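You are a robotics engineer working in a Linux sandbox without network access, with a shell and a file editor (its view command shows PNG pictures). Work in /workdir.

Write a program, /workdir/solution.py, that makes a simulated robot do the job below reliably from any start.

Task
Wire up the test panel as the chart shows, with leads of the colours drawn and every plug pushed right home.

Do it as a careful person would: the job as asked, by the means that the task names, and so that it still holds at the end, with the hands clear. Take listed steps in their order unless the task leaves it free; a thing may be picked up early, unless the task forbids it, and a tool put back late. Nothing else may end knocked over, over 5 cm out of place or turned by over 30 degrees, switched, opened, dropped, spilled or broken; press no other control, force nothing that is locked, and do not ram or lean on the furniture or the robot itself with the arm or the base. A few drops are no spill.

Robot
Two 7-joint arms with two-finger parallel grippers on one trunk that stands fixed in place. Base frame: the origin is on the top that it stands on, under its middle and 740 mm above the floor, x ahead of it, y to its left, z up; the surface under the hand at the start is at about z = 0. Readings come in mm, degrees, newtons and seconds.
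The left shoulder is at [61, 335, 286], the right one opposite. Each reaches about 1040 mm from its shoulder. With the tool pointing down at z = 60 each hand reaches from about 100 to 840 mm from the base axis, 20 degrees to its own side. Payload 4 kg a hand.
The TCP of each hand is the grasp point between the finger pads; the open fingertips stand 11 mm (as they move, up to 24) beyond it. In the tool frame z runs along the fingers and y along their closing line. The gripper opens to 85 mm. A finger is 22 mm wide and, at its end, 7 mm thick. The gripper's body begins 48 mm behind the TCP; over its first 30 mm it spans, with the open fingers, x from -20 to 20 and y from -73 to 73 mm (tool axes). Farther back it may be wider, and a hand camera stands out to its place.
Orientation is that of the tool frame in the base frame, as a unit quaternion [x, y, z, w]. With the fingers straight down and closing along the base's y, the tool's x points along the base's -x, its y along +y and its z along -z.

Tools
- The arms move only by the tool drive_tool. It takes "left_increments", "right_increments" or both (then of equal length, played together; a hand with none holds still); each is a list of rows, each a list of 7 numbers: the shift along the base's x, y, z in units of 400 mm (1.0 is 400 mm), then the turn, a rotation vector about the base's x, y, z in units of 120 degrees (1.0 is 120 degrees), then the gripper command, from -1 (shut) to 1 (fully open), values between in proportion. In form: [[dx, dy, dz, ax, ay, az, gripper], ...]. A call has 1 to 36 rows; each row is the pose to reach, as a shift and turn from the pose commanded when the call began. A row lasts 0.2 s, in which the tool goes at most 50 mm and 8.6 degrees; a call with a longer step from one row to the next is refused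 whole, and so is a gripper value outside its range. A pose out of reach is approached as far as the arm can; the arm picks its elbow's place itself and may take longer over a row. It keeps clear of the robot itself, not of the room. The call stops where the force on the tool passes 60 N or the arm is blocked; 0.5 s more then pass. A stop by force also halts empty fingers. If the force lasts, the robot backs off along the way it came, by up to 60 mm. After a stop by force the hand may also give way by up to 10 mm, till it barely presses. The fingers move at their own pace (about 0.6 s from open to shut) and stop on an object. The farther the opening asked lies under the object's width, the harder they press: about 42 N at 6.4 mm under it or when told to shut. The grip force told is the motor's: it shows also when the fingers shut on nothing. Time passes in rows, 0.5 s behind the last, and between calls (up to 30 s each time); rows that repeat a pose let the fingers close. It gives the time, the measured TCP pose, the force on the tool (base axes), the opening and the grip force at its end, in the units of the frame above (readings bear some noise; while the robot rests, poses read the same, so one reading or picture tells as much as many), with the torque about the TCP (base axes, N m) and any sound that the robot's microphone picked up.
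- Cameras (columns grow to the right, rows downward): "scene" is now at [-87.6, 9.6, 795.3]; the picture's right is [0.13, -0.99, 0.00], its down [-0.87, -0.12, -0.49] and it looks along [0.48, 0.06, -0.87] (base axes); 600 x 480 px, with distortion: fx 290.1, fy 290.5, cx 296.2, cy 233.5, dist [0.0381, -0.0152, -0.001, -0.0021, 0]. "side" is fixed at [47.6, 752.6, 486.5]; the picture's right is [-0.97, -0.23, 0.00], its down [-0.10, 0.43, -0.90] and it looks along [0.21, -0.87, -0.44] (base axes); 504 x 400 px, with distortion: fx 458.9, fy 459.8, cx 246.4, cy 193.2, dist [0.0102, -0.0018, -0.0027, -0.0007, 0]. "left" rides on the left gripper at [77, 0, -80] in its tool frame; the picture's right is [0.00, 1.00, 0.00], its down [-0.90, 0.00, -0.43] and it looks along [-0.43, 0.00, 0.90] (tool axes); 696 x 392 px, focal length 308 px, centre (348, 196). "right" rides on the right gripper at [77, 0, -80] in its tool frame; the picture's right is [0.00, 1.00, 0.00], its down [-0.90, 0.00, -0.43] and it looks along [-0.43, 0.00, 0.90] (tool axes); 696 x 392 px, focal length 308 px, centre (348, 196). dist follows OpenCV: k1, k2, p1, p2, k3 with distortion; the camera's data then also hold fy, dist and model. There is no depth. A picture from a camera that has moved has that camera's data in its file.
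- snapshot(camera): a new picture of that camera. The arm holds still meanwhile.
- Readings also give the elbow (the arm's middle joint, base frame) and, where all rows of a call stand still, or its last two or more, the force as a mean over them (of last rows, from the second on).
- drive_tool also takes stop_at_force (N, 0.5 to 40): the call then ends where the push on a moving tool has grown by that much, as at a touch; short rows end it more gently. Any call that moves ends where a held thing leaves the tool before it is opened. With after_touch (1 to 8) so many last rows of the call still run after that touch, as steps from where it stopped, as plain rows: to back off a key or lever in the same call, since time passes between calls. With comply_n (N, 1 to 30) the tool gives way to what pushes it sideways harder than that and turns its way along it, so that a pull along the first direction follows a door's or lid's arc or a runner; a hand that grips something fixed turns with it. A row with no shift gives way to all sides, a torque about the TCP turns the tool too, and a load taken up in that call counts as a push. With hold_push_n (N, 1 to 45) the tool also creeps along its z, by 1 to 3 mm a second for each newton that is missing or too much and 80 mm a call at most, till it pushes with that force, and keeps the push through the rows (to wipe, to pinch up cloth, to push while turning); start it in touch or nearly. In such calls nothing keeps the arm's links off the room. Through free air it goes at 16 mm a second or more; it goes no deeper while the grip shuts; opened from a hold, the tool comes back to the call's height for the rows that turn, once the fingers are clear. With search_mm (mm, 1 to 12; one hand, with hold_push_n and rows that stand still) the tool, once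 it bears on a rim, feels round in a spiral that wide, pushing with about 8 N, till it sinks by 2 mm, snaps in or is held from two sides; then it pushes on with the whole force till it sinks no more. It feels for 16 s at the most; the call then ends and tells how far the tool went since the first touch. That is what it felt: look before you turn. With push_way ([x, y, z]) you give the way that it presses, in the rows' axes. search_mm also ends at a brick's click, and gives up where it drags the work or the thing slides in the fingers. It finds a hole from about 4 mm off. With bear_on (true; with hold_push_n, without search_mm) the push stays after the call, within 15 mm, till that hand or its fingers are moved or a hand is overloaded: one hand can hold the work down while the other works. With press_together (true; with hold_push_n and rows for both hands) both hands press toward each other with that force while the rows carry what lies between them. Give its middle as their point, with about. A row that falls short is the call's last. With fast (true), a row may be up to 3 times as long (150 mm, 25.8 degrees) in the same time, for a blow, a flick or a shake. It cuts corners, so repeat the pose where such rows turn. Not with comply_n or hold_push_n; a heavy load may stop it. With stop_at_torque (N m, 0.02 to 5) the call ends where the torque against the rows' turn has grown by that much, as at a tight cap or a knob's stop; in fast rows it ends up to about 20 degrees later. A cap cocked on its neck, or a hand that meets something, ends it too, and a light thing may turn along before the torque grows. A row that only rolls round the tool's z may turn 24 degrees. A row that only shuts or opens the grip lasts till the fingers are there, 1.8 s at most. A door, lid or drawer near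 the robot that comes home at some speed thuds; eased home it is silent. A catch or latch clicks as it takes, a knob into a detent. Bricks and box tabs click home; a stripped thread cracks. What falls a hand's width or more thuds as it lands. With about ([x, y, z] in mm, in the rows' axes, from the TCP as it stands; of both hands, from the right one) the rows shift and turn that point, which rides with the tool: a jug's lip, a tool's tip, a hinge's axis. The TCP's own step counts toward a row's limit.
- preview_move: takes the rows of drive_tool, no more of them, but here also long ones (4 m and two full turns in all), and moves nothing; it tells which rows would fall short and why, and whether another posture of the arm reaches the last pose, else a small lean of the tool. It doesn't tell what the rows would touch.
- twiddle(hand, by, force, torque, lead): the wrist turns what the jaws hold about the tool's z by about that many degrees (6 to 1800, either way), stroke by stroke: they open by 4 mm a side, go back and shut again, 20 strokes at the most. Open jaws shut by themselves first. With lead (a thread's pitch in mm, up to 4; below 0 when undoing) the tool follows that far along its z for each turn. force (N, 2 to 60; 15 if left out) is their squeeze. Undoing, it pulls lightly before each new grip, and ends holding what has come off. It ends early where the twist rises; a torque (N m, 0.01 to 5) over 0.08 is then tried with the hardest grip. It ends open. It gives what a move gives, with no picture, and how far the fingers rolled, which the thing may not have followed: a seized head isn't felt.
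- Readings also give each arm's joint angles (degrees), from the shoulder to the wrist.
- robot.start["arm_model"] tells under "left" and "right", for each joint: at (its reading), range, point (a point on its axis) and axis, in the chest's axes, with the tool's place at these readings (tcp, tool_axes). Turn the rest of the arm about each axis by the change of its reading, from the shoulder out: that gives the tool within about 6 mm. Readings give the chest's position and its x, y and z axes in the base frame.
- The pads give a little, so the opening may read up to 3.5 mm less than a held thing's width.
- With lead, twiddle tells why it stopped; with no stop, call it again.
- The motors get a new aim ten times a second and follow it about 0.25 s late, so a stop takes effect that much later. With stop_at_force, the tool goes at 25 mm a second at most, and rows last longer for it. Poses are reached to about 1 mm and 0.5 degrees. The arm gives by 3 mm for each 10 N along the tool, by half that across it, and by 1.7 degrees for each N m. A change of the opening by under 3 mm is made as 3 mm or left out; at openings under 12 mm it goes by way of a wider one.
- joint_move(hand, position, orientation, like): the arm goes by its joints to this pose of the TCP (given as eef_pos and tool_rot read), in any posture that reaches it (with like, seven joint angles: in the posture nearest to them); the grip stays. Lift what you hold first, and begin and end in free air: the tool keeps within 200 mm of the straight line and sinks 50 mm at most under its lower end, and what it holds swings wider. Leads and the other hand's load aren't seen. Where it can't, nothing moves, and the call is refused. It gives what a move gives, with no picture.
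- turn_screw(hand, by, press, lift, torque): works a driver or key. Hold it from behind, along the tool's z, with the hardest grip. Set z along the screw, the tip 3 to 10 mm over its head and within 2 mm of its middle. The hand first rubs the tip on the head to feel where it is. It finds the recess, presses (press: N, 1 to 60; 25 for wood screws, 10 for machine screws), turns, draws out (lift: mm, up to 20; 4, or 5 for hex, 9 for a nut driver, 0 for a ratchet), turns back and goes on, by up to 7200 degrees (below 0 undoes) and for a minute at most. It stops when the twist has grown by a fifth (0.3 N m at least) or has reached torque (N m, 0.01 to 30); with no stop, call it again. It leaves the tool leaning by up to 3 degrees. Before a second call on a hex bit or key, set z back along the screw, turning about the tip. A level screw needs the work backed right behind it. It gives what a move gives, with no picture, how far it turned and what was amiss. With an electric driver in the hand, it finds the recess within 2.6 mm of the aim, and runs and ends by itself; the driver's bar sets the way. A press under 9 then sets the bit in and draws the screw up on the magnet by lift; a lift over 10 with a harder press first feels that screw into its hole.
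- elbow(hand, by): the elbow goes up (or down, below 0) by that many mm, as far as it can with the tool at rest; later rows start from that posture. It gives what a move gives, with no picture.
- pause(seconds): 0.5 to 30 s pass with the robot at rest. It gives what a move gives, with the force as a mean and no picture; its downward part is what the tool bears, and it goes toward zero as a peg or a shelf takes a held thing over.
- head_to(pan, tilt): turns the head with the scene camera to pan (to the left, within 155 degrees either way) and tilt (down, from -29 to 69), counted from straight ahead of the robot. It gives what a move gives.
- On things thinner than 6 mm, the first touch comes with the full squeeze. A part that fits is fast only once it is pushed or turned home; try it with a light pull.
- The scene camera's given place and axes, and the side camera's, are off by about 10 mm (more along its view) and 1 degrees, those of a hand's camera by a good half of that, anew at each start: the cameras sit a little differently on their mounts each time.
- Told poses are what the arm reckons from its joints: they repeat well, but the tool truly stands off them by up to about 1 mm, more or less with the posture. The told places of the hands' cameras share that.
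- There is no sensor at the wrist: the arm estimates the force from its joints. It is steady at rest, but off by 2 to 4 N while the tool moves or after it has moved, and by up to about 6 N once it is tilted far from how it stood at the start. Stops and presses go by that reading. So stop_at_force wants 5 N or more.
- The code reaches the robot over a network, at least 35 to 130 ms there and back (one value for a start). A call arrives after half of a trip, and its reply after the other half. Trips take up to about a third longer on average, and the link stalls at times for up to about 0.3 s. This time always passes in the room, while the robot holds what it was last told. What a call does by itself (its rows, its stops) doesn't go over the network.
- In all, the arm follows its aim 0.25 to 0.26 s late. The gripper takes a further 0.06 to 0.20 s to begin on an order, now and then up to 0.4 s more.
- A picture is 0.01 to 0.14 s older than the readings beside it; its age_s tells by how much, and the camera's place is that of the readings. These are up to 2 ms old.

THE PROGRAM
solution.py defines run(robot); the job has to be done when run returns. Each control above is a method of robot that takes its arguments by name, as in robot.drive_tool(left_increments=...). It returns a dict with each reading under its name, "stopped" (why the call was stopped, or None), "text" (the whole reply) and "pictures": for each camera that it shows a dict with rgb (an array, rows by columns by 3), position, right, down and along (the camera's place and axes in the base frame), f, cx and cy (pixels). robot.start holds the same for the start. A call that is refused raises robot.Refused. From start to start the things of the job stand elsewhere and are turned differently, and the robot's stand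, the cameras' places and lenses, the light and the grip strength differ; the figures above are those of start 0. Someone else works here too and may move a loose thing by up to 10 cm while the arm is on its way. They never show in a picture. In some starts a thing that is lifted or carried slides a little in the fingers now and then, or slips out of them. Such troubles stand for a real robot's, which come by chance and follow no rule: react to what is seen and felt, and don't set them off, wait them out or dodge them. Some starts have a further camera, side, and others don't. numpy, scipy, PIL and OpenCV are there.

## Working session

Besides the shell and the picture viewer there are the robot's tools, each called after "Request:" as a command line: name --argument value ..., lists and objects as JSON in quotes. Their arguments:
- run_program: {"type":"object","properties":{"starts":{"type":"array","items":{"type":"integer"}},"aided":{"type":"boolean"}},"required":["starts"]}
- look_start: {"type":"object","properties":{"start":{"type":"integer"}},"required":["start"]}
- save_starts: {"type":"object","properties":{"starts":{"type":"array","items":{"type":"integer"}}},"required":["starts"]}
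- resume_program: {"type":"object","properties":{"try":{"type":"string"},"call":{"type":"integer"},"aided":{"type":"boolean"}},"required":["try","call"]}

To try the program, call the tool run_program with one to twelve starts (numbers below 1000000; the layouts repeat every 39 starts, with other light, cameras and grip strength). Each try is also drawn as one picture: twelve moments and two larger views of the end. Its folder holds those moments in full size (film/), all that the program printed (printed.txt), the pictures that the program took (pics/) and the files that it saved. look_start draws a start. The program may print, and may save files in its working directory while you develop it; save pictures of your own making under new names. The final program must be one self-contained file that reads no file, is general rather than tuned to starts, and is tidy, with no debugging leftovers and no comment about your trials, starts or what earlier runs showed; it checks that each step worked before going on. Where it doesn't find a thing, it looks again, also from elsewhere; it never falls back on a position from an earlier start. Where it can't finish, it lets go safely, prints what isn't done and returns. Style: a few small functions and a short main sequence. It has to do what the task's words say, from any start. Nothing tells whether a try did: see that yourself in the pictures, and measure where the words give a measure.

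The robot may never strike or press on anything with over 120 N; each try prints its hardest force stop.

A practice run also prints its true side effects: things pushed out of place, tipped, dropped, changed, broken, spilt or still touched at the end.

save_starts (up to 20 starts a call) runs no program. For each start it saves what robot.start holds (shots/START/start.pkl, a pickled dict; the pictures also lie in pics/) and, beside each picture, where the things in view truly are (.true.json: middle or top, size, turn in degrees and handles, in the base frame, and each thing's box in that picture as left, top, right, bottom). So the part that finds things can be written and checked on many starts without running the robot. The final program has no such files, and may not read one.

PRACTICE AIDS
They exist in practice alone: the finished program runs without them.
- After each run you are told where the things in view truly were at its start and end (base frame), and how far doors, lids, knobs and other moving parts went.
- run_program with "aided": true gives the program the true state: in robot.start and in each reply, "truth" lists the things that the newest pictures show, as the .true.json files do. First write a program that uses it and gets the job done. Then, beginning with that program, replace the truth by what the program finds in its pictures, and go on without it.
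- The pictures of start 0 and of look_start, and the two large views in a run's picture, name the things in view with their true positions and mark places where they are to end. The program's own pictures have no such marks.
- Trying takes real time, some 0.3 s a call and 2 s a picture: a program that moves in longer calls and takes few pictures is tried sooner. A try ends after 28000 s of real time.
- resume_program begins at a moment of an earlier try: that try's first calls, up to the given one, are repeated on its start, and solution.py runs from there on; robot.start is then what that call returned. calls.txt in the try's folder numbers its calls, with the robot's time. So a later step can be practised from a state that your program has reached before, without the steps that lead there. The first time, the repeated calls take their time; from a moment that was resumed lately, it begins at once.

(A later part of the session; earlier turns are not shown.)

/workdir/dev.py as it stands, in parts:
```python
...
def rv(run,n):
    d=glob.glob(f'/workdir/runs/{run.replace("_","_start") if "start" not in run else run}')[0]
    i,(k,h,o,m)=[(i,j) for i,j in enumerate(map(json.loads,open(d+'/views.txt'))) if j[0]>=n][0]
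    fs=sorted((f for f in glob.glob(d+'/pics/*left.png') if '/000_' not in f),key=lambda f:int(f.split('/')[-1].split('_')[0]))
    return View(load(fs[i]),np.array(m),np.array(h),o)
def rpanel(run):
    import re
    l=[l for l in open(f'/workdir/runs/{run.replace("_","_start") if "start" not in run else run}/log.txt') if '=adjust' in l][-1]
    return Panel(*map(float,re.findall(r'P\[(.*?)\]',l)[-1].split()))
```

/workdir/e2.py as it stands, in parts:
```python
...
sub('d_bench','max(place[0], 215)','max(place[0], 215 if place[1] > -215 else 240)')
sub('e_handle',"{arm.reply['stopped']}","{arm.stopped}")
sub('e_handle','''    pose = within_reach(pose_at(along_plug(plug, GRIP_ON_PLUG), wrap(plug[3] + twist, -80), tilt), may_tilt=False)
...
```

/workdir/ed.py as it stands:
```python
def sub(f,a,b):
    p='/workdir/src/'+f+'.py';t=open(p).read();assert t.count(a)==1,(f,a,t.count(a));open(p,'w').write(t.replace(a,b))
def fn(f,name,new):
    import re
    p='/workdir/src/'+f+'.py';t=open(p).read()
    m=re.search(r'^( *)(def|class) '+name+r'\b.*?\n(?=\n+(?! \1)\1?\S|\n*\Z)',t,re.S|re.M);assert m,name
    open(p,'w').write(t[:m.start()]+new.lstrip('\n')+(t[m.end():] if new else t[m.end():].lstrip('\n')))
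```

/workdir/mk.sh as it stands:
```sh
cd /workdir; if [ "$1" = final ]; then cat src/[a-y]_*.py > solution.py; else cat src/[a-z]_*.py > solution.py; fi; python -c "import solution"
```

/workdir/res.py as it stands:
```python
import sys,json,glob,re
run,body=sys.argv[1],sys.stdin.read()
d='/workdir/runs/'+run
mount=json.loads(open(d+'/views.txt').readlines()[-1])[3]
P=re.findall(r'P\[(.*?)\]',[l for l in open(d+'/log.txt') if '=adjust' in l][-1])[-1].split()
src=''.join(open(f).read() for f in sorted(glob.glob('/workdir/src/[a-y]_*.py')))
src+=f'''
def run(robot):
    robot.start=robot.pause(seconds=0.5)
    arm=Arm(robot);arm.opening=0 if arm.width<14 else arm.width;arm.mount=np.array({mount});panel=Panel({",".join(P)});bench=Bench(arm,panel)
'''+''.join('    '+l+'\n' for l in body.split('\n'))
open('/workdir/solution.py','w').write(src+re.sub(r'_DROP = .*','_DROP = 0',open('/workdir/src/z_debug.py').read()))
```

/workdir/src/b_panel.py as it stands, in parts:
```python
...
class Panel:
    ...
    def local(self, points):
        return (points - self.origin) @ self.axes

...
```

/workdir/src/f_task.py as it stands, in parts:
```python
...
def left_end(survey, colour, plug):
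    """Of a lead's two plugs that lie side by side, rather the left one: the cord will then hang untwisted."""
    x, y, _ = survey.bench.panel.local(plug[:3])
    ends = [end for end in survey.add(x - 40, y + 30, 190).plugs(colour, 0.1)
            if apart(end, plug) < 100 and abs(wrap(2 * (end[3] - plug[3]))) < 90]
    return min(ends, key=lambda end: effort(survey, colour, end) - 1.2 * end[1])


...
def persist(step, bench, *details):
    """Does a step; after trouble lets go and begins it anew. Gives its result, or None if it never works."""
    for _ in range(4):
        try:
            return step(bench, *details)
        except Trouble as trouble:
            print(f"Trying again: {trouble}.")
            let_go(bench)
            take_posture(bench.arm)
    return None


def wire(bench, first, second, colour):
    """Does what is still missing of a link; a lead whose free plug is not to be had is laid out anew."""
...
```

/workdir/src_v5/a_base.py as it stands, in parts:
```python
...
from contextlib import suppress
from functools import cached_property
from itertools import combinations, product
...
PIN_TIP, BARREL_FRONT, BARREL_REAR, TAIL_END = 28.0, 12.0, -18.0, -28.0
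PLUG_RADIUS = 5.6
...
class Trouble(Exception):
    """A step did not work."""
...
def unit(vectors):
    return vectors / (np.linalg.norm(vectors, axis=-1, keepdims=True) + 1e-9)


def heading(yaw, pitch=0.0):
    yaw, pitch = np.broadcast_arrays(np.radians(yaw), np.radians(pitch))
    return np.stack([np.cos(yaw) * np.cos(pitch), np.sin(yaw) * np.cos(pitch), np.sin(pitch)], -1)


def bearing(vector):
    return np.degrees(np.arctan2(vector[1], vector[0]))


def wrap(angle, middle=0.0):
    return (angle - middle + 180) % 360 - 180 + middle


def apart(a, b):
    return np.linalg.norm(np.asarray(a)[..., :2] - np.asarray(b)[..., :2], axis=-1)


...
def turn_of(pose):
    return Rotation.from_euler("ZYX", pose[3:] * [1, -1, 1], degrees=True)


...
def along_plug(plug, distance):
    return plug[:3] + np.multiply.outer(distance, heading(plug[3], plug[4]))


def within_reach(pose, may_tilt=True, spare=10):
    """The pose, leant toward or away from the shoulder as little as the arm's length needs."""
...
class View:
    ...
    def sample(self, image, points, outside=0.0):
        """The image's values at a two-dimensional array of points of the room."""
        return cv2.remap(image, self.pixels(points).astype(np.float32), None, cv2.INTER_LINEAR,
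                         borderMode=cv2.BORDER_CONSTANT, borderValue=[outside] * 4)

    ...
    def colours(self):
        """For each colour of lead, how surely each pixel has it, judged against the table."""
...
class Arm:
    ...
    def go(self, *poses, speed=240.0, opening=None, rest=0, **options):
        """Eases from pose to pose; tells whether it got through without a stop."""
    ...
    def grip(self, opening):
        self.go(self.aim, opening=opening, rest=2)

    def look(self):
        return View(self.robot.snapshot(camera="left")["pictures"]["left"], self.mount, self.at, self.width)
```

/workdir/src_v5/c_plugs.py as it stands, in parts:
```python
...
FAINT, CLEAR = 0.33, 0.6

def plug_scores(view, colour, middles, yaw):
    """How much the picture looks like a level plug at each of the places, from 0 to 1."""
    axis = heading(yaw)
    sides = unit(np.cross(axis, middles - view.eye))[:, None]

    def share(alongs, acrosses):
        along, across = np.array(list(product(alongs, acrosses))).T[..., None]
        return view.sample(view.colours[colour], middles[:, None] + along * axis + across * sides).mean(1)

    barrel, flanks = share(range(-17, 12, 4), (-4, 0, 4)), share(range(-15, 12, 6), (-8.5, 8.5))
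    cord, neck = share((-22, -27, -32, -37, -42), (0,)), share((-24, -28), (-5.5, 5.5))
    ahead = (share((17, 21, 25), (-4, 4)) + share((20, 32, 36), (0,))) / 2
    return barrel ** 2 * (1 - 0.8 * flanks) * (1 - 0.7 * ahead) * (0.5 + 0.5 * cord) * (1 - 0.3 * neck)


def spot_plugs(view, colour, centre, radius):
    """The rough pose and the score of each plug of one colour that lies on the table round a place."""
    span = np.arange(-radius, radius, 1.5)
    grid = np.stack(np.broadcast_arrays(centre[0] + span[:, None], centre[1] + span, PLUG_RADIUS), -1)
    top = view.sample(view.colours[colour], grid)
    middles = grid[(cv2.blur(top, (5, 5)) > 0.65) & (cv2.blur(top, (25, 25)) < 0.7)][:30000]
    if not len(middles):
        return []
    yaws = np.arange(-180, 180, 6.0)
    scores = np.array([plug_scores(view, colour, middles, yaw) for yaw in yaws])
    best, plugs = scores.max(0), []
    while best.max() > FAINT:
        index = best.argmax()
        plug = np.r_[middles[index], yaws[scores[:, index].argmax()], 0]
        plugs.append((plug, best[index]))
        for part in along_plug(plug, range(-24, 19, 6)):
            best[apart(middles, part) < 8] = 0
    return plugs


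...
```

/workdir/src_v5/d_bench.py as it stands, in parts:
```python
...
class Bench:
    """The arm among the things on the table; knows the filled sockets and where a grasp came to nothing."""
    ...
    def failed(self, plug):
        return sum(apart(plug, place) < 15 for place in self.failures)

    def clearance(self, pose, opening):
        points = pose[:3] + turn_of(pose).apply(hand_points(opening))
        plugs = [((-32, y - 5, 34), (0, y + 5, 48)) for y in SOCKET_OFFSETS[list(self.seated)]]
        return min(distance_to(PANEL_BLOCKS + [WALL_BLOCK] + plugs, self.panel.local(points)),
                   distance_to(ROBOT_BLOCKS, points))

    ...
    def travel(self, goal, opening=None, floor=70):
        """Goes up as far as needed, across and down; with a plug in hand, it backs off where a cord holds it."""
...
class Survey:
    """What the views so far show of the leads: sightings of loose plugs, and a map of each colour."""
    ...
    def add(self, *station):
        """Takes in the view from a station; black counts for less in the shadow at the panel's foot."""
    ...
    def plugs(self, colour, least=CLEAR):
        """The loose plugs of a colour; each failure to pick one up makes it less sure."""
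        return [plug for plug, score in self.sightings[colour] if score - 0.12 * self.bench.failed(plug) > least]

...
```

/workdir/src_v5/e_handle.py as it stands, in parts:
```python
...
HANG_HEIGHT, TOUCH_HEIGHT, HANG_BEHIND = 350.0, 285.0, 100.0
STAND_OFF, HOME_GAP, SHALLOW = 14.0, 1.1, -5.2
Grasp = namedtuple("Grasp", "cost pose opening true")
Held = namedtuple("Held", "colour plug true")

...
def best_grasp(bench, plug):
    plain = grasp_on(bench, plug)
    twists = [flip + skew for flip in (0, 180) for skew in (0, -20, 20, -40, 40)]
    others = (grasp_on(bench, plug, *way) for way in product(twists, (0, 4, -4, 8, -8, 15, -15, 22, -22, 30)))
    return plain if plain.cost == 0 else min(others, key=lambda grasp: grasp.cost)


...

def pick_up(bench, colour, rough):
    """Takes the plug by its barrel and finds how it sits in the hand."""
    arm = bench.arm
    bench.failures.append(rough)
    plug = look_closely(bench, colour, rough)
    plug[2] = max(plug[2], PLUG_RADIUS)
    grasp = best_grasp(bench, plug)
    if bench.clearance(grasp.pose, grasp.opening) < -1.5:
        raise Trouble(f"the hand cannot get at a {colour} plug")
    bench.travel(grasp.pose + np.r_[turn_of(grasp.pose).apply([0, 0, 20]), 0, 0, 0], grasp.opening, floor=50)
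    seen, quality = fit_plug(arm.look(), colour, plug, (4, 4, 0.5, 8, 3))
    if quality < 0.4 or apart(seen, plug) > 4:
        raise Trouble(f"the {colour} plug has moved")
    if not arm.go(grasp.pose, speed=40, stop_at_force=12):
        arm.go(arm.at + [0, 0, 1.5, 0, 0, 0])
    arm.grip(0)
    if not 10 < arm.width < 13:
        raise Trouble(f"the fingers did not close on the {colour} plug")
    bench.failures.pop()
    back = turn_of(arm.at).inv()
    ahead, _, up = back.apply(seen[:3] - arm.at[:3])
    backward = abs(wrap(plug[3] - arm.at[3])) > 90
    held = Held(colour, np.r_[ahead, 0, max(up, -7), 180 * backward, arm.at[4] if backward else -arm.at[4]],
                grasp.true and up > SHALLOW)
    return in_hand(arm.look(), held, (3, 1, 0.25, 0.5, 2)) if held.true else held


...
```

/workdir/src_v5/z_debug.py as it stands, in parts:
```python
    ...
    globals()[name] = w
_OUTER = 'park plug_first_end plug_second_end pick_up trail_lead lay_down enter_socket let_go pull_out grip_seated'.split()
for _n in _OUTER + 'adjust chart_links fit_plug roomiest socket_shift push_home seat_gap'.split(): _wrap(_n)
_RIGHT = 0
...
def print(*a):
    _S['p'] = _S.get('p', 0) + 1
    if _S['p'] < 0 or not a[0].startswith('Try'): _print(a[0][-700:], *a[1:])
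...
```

```bash
cd /workdir && python - <<'E'
from ed import *
fn('c_plugs','plug_scores','''
def share_on(view, mask, middles, yaw, alongs, acrosses):
    """The mask's mean over a pattern of points that is laid on each of the places."""
    axis, (along, across) = heading(yaw), np.array(list(product(alongs, acrosses))).T[..., None]
    sides = unit(np.cross(axis, middles - view.eye))[:, None]
    return view.sample(mask, middles[:, None] + along * axis + across * sides).mean(1)


def plug_scores(view, colour, middles, yaw):
    """How much the picture looks like a level plug at each of the places, from 0 to 1."""
    share = partial(share_on, view, view.colours[colour], middles, yaw)
    barrel, flanks = share(range(-17, 12, 4), (-4, 0, 4)), share(range(-15, 12, 6), (-8.5, 8.5))
    cord, neck = share((-22, -27, -32, -37, -42), (0,)), share((-24, -28), (-5.5, 5.5))
    ahead = (share((17, 21, 25), (-4, 4)) + share((20, 32, 36), (0,))) / 2
    return barrel ** 2 * (1 - 0.8 * flanks) * (1 - 0.7 * ahead) * (0.5 + 0.5 * cord) * (1 - 0.3 * neck)


def cord_scores(view, colour, middles, yaw):
    """How much the picture looks like a straight piece of cord with bare table on both sides."""
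    cord = share_on(view, view.colours[colour], middles, yaw, range(-18, 7, 3), (0,))
    flanks = share_on(view, sum(view.colours.values()), middles, yaw, range(-20, 9, 4), np.r_[-19:-6:4, 7:20:4])
    return cord ** 2 * (1 - 10 * flanks)
''')
fn('c_plugs','spot_plugs','''
def spot_parts(view, colour, centre, radius, scores_at=plug_scores, thickness=0.65):
    """The rough pose and the score of each plug, or other part, of one colour on the table round a place."""
    span = np.arange(-radius, radius, 1.5)
    grid = np.stack(np.broadcast_arrays(centre[0] + span[:, None], centre[1] + span, PLUG_RADIUS), -1)
    top = view.sample(view.colours[colour], grid)
    middles = grid[(cv2.blur(top, (5, 5)) > thickness) & (cv2.blur(top, (25, 25)) < 0.7)][:30000]
    if not len(middles):
        return []
    yaws = np.arange(-180, 180, 6.0)
    scores = np.array([scores_at(view, colour, middles, yaw) for yaw in yaws])
    best, parts = scores.max(0), []
    while best.max() > FAINT:
        index = best.argmax()
        part = np.r_[middles[index], yaws[scores[:, index].argmax()], 0]
        parts.append((part, best[index]))
        for point in along_plug(part, range(-24, 19, 6)):
            best[apart(middles, point) < 8] = 0
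    return parts
''')
sub('a_base','from functools import cached_property','from functools import cached_property, partial')
sub('d_bench','spot_plugs(','spot_parts(')
sub('e_handle','spot_plugs(','spot_parts(')
sub('e_handle','''def pick_up(bench, colour, rough):
    """Takes the plug by its barrel and finds how it sits in the hand."""
    arm = bench.arm
''','''def grasp_on_cord(bench, view, colour, plug):
    """A grasp on a bare piece of cord close behind the plug; None if the hand can get at none."""
    tail = along_plug(plug, TAIL_END)
    cords = [np.r_[cord[:2], CORD_GRIP_HEIGHT, wrap(2 * cord[3], -40) / 2, 0]
             for cord, score in spot_parts(view, colour, tail, 80, cord_scores, 0.35) if score > CLEAR]
    grasps = [best_grasp(bench, cord) for cord in sorted(cords, key=partial(apart, tail))[:5]]
    return min((grasp for grasp in grasps if grasp.cost < 110),
               key=lambda grasp: grasp.cost + apart(grasp.pose, tail), default=None)


def draw_clear(bench, colour, plug):
    """Draws a plug by its cord from a place where it was not to be had; gives about where it lies then."""
    def room(pose):
        return 10 * min(bench.clearance(pose, 24), 5) + apart(clutter, pose).min(initial=30) + apart(pose, plug)

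    clutter = Survey(bench).add(*bench.panel.local(plug[:3])[:2], 130).clutter(colour, plug)
    arm, grasp = bench.arm, grasp_on_cord(bench, bench.arm.look(), colour, plug)
    if grasp is None:
        return plug
    goal = max((within_reach(grasp.pose + np.r_[70 * heading(way, 8), 0, 0, 0]) for way in range(0, 360, 20)), key=room)
    hover(bench, grasp)
    close_on(arm, grasp)
    if arm.width > 1.5:
        arm.go(arm.aim + [0, 0, 10, 0, 0, 0], goal, speed=20, stop_at_force=10)
        way = bearing(plug[:2] - arm.at[:2])
        plug = np.r_[(arm.at[:3] + apart(plug, grasp.pose) * heading(way))[:2], PLUG_RADIUS, way, 0]
    arm.grip(20)
    return plug


def hover(bench, grasp):
    bench.travel(grasp.pose + np.r_[turn_of(grasp.pose).apply([0, 0, 20]), 0, 0, 0], grasp.opening, floor=50)


def close_on(arm, grasp):
    if not arm.go(grasp.pose, speed=40, stop_at_force=12):
        arm.go(arm.at + [0, 0, 1.5, 0, 0, 0])
    arm.grip(0)


def pick_up(bench, colour, rough):
    """Takes the plug by its barrel and finds how it sits in the hand."""
    arm = bench.arm
    if bench.failed(rough):
        bench.failures.append(rough)
        rough = draw_clear(bench, colour, rough)
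''')
sub('e_handle','''    bench.travel(grasp.pose + np.r_[turn_of(grasp.pose).apply([0, 0, 20]), 0, 0, 0], grasp.opening, floor=50)
    seen,''','''    hover(bench, grasp)
    seen,''')
sub('e_handle','''    if not arm.go(grasp.pose, speed=40, stop_at_force=12):
        arm.go(arm.at + [0, 0, 1.5, 0, 0, 0])
    arm.grip(0)
    if not 10''','''    close_on(arm, grasp)
    if not 10''')
sub('e_handle','STAND_OFF, HOME_GAP, SHALLOW = 14.0, 1.1, -5.2\n','STAND_OFF, HOME_GAP, SHALLOW = 14.0, 1.1, -5.2\nCORD_GRIP_HEIGHT = 3.2\n')
sub('z_debug',"pull_out grip_seated'","pull_out grip_seated draw_clear'")
sub('z_debug',"push_home seat_gap'","push_home seat_gap grasp_on_cord'")
E
python - <<'E'
from dev import *
for run,n,c,p in [('024_155',70,'red',[286.9,369.1,5.6,-20,0]),('024_155',86,'red',[280,354,5.6,-3,0]),('021_125',592,'yellow',[319,30.7,5.6,6,0]),('024_186',503,'yellow',[274.5,-333.5,5.6,-36,0])]:
    v=rv(run,n);b=Bench(None,rpanel(run));t=time.time()
    print(run,v.hand,[(np.r_[c_[:2],c_[3]].round().tolist(),round(float(s),2)) for c_,s in spot_parts(v,c,along_plug(np.array(p),-28),80,cord_scores,.35)],grasp_on_cord(b,v,c,np.array(p)),round(time.time()-t,1))
E
python res.py 024_start155 <<'E'
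p=np.array([284.9,370.1,5.6,-18,0]);bench.failures=[p]
held=pick_up(bench,"red",p)
print("held",held)
arm.go(arm.aim+[0,0,40,0,0,0]);arm.look()
E
```

```text
024_155 [284.65 370.12  70.7  -17.83  -1.    -0.27] [([194.0, 360.0, 174.0], 1.0), ([208.0, 401.0, 156.0], 1.0), ([238.0, 389.0, -18.0], 1.0)] Grasp(cost=np.float64(22.129230711632747), pose=array([229.74, 391.94,   6.95, -18.  ,  -8.  , -10.13]), opening=18.0, true=True) 1.0
024_155 [260.33 385.67 190.17   0.15 -15.06   0.25] [([189.0, 359.0, 174.0], 1.0), ([193.0, 406.0, 156.0], 1.0), ([225.0, 392.0, -24.0], 1.0), ([250.0, 382.0, -24.0], 1.0), ([243.0, 356.0, -174.0], 0.42)] Grasp(cost=np.float64(16.779242125268965), pose=array([243.64, 385.48,   6.39, -24.  ,  -4.  , -10.78]), opening=18.0, true=True) 1.2
021_125 [319.94  29.52  70.6    5.73   0.1   -0.23] [([228.0, 17.0, -168.0], 1.0), ([234.0, -45.0, -150.0], 1.0), ([259.0, 23.0, 6.0], 1.0), ([261.0, -27.0, -150.0], 1.0), ([289.0, -12.0, 24.0], 1.0), ([301.0, 3.0, 60.0], 0.53), ([370.0, -52.0, -162.0], 0.34)] Grasp(cost=np.float64(0.0), pose=array([253.19,  22.15,   4.4 ,   6.  ,   0.  ,   0.  ]), opening=np.float64(24.0), true=True) 0.4
024_186 [ 239.5  -302.27  230.     -0.02  -13.68   -4.04] [([176.0, -282.0, -12.0], 1.0), ([226.0, -301.0, 150.0], 1.0), ([202.0, -289.0, 156.0], 0.92), ([253.0, -319.0, -36.0], 0.49)] Grasp(cost=np.float64(65.0), pose=array([ 219.27, -297.28,    4.4 , -190.  ,   -4.  ,    0.  ]), opening=np.float64(34.0), true=False) 0.5
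```

Request:
resume_program --try "024_start155" --call 87

```text
start 155: the program ran to its end; ended at 184 s after 15 calls; force stops 0; side effects: none; picture: runs/025_start155/film.png
truly, at the start (base frame, mm): red patch lead middle [184.0, 377.0, 3.0]; red banana plug middle [286.0, 369.0, 6.0], turned -111.0 degrees; red banana plug middle [265.0, 314.0, 6.0], turned -111.0 degrees; red patch lead middle [199.0, -9.0, 3.0]; red banana plug middle [295.0, 29.0, 6.0], turned -85.0 degrees; red banana plug middle [300.0, -29.0, 6.0], turned -85.0 degrees; yellow patch lead middle [262.0, -248.0, 3.0]; yellow banana plug middle [357.0, -210.0, 6.0], turned -85.0 degrees; yellow banana plug middle [362.0, -268.0, 6.0], turned -85.0 degrees; yellow patch lead middle [243.0, 134.0, 6.0]; yellow banana plug middle [346.0, 133.0, 6.0], turned -111.0 degrees; yellow banana plug middle [325.0, 79.0, 6.0], turned -111.0 degrees; blue patch lead middle [146.0, 107.0, 3.0]; blue banana plug middle [232.0, 163.0, 6.0], turned -73.0 degrees; blue banana plug middle [249.0, 108.0, 6.0], turned -73.0 degrees; black patch lead middle [145.0, -140.0, 3.0]
truly, at the end (base frame, mm): red patch lead middle [170.0, 372.0, 3.0]; red banana plug middle [253.0, 415.0, 6.0], turned -85.0 degrees; red banana plug middle [280.0, 355.0, 6.0], turned -93.0 degrees; red patch lead middle [199.0, -9.0, 3.0]; red banana plug middle [295.0, 29.0, 6.0], turned -85.0 degrees; red banana plug middle [300.0, -29.0, 6.0], turned -85.0 degrees; yellow patch lead middle [262.0, -248.0, 3.0]; yellow banana plug middle [357.0, -210.0, 6.0], turned -85.0 degrees; yellow banana plug middle [362.0, -268.0, 6.0], turned -85.0 degrees; yellow patch lead middle [251.0, 238.0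, 3.0]; yellow banana plug middle [228.0, 342.0, 7.0], turned -6.0 degrees; yellow banana plug middle [306.0, 325.0, 6.0], turned -19.0 degrees; blue patch lead middle [459.0, 508.0, 4.0]; blue banana plug middle [565.0, 433.0, 6.0], turned -124.0 degrees; blue banana plug middle [357.0, 426.0, 6.0], turned 141.0 degrees; black patch lead middle [145.0, -140.0, 3.0]
Traceback (most recent call last):
  File "solution.py", line 1224, in run
    try: _run(_Proxy(robot))
         ~~~~^^^^^^^^^^^^^^^
  File "solution.py", line 1141, in run
    held=pick_up(bench,"red",p)
  File "solution.py", line 1169, in w
    try: r = fn(*a, **k)
             ~~^^^^^^^^^
  File "solution.py", line 729, in pick_up
    plug = look_closely(bench, colour, rough)
  File "solution.py", line 679, in look_closely
    raise Trouble(f"no {colour} plug lies where one seemed to be")
<run_path>.Trouble: no red plug lies where one seemed to be

end 15 183.7 3
```

```bash
cd /workdir && cut -c1-170 runs/025_start155/log.txt | head -8; cut -c1-150 runs/025_start155/moves.txt | tail -9
```

```text
1 161s >pick_up  red [284.9 370.1 5.6 -18.0 0.0]
1 161s  >draw_clear  red [284.9 370.1 5.6 -18.0 0.0]
4 163s   survey red(-90 320 -18 87) red(-96 303 -6 85) yel(-148 291 84 100) yel(-70 273 72 99) blu(-16 377 -126 98)
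5 163s   =grasp_on_cord  v5 red [284.9 370.1 5.6 -18.0 0.0] -> (22.27 [226.3 392.8 7.0 -24.0 -8.0 -10.3] 18.00 True)
11 180s  =draw_clear -> [220.5 394.2 5.6 -20.5 0.0]
15 184s !! pick_up Trouble('no red plug lies where one seemed to be')
15 184s Traceback (most recent call last):
  File "solution.py", line 1224, in run
6 168s [230.3 395.1 50.0 -24.2 -7.9 -10.4] F [2.4 -0.1 0.5] w 17.60 q -72 52 -76 139 -125 -56 -23
7 169s [230.2 394.9 26.1 -24.2 -8.0 -10.4] F [2.9 -0.5 0.6] w 17.60 q -69 54 -70 140 -119 -53 -26
8 171s [226.8 393.0 8.5 -24.2 -7.8 -10.3] F [3.2 0.4 7.8] w 17.60 q -67 56 -67 142 -114 -51 -31
9 172s [226.6 393.1 7.4 -24.2 -7.8 -10.1] F [2.2 1.2 4.0] w 2.30 q -66 56 -67 142 -113 -50 -32
10 179s [161.7 416.3 16.3 -24.4 -12.4 -19.2] F [2.0 1.0 2.3] w 2.30 q -81 60 -68 140 -122 -58 -14
11 180s [161.7 416.3 16.3 -24.0 -12.4 -19.2] F [1.5 0.7 2.4] w 19.50 q -81 60 -67 140 -122 -58 -14
12 181s [161.1 416.7 69.8 -24.0 -12.3 -18.9] F [0.1 -0.9 0.5] w 19.50 q -87 53 -78 138 -134 -64 -7
13 183s [220.8 394.1 69.7 -20.9 -8.1 -7.0] F [0.1 0.3 0.4] w 50.30 q -74 44 -78 141 -129 -54 -24
14 184s [220.4 393.9 69.7 -20.9 -8.0 -7.2] F [-0.2 0.7 0.7] w 50.30 q -74 44 -78 141 -129 -54 -24
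```

```bash
cd /workdir && python - <<'E'
from ed import *
fn('e_handle','draw_clear','''
def draw_clear(bench, colour, plug):
    """Draws a plug away by its cord from a place where it was not to be had; tells whether the cord was caught."""
    def room(pose):
        return 10 * min(bench.clearance(pose, 24), 5) + apart(clutter, pose).min(initial=30) + apart(pose, plug)

    clutter = Survey(bench).add(*bench.panel.local(plug[:3])[:2], 130).clutter(colour, plug)
    arm, grasp = bench.arm, grasp_on_cord(bench, bench.arm.look(), colour, plug)
    if grasp is None:
        return False
    hover(bench, grasp)
    close_on(arm, grasp)
    if caught := arm.width > 1.0:
        goals = [within_reach(grasp.pose + np.r_[70 * heading(way, 8), 0, 0, 0]) for way in range(0, 360, 20)]
        arm.go(arm.aim + [0, 0, 10, 0, 0, 0], max(goals, key=room), speed=20, stop_at_force=10)
    arm.grip(20)
    return caught
''')
sub('e_handle','''    if bench.failed(rough):
        bench.failures.append(rough)
        rough = draw_clear(bench, colour, rough)
    bench.failures.append(rough)
''','''    bench.failures.append(rough)
    if bench.failed(rough) > 1 and draw_clear(bench, colour, rough):
        raise Trouble(f"a {colour} plug had to be drawn clear first")
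''')
t=open('src/e_handle.py').read()
a=t.index('def hover(');b=t.index('def pick_up(');blk=t[a:b];t=t[:a]+t[b:]
a=t.index('def grasp_on_cord(');open('src/e_handle.py','w').write(t[:a]+blk+t[a:])
sub('f_task','''or None if it never works."""
    for _ in range(4):''','''or None if it never works."""
    for _ in range(5):''')
E
python res.py 021_start125 <<'E'
bench.seated={0:"red",1:"red",2:"red",4:"red",3:"black",6:"black",5:"yellow",8:"yellow",7:"blue",10:"blue"}
bench.failures=[np.array([317.8,44.8,5.6,66,0]),np.array([320,29,5.6,6,0])]
wire(bench,9,11,"yellow")
E
```

```text
(no output)
```

Request:
resume_program --try "021_start125" --call 574

```text
start 125: the program ran to its end; ended at 1234 s after 142 calls; force stops 0; side effects: none; picture: runs/026_start125/film.png
truly, at the start (base frame, mm): red patch lead middle [370.0, 345.0, 3.0]; red banana plug middle [468.0, 312.0, 6.0], turned -125.0 degrees; red banana plug middle [434.0, 264.0, 6.0], turned -125.0 degrees; red patch lead middle [216.0, -128.0, 3.0]; red banana plug middle [305.0, -77.0, 6.0], turned -77.0 degrees; red banana plug middle [318.0, -133.0, 6.0], turned -77.0 degrees; yellow patch lead middle [301.0, -328.0, 3.0]; yellow banana plug middle [402.0, -348.0, 6.0], turned -118.0 degrees; yellow banana plug middle [375.0, -399.0, 6.0], turned -118.0 degrees; yellow patch lead middle [250.0, 6.0, 3.0]; yellow banana plug middle [350.0, 30.0, 6.0], turned -93.0 degrees; yellow banana plug middle [347.0, -28.0, 6.0], turned -93.0 degrees; blue patch lead middle [268.0, 132.0, 3.0]; blue banana plug middle [364.0, 169.0, 6.0], turned -85.0 degrees; blue banana plug middle [368.0, 111.0, 6.0], turned -85.0 degrees; black patch lead middle [293.0, -170.0, 3.0]
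truly, at the end (base frame, mm): red patch lead middle [319.0, 120.0, 20.0]; red banana plug middle [413.0, 158.0, 42.0], turned -90.0 degrees; red banana plug middle [413.0, 82.0, 42.0], turned -90.0 degrees; red patch lead middle [320.0, 63.0, 23.0]; red banana plug middle [413.0, 122.0, 42.0], turned -90.0 degrees; red banana plug middle [413.0, 6.0, 42.0], turned -90.0 degrees; yellow patch lead middle [334.0, -84.0, 21.0]; yellow banana plug middle [413.0, -146.0, 42.0], turned -90.0 degrees; yellow banana plug middle [413.0, -30.0, 42.0], turned -89.0 degrees; yellow patch lead middle [320.0, -216.0, 31.0]; yellow banana plug middle [413.0, -182.0, 42.0], turned 90.0 degrees; yellow banana plug middle [413.0, -258.0, 42.0], turned 86.0 degrees; blue patch lead middle [320.0, -163.0, 21.0]; blue banana plug middle [413.0, -106.0, 42.0], turned -90.0 degrees; blue banana plug middle [413.0, -222.0, 42.0], turned -90.0 degrees; black patch lead middle [386.0, -9.0, 50.0]
end 142 1234.4 39
```

```bash
cd /workdir && grep -E '!!|>draw|>pick|>lay' runs/026_start125/log.txt | cut -c1-110; python - <<'E'
from ed import *
sub('f_task','''.plugs(colour, 0.1)
''','''.plugs(colour, 0.45)
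''')
sub('f_task','return min(ends, key','return min(ends + [plug], key')
E
sh mk.sh; awk 'length>120' src/[a-f]*.py
```

```text
28 1035s  >pick_up  yellow [285.3 -14.3 5.6 30.0 0.0]
31 1040s  !! pick_up Trouble('no yellow plug lies where one seemed to be')
60 1093s  >pick_up  yellow [316.9 29.8 5.6 6.0 0.0]
60 1093s   >draw_clear  yellow [316.9 29.8 5.6 6.0 0.0]
70 1113s  !! pick_up Trouble('a yellow plug had to be drawn clear first')
81 1131s  >pick_up  yellow [290.9 -35.5 5.6 18.0 0.0]
115 1196s  >pick_up  yellow [326.6 -323.5 5.6 -72.0 0.0]
```

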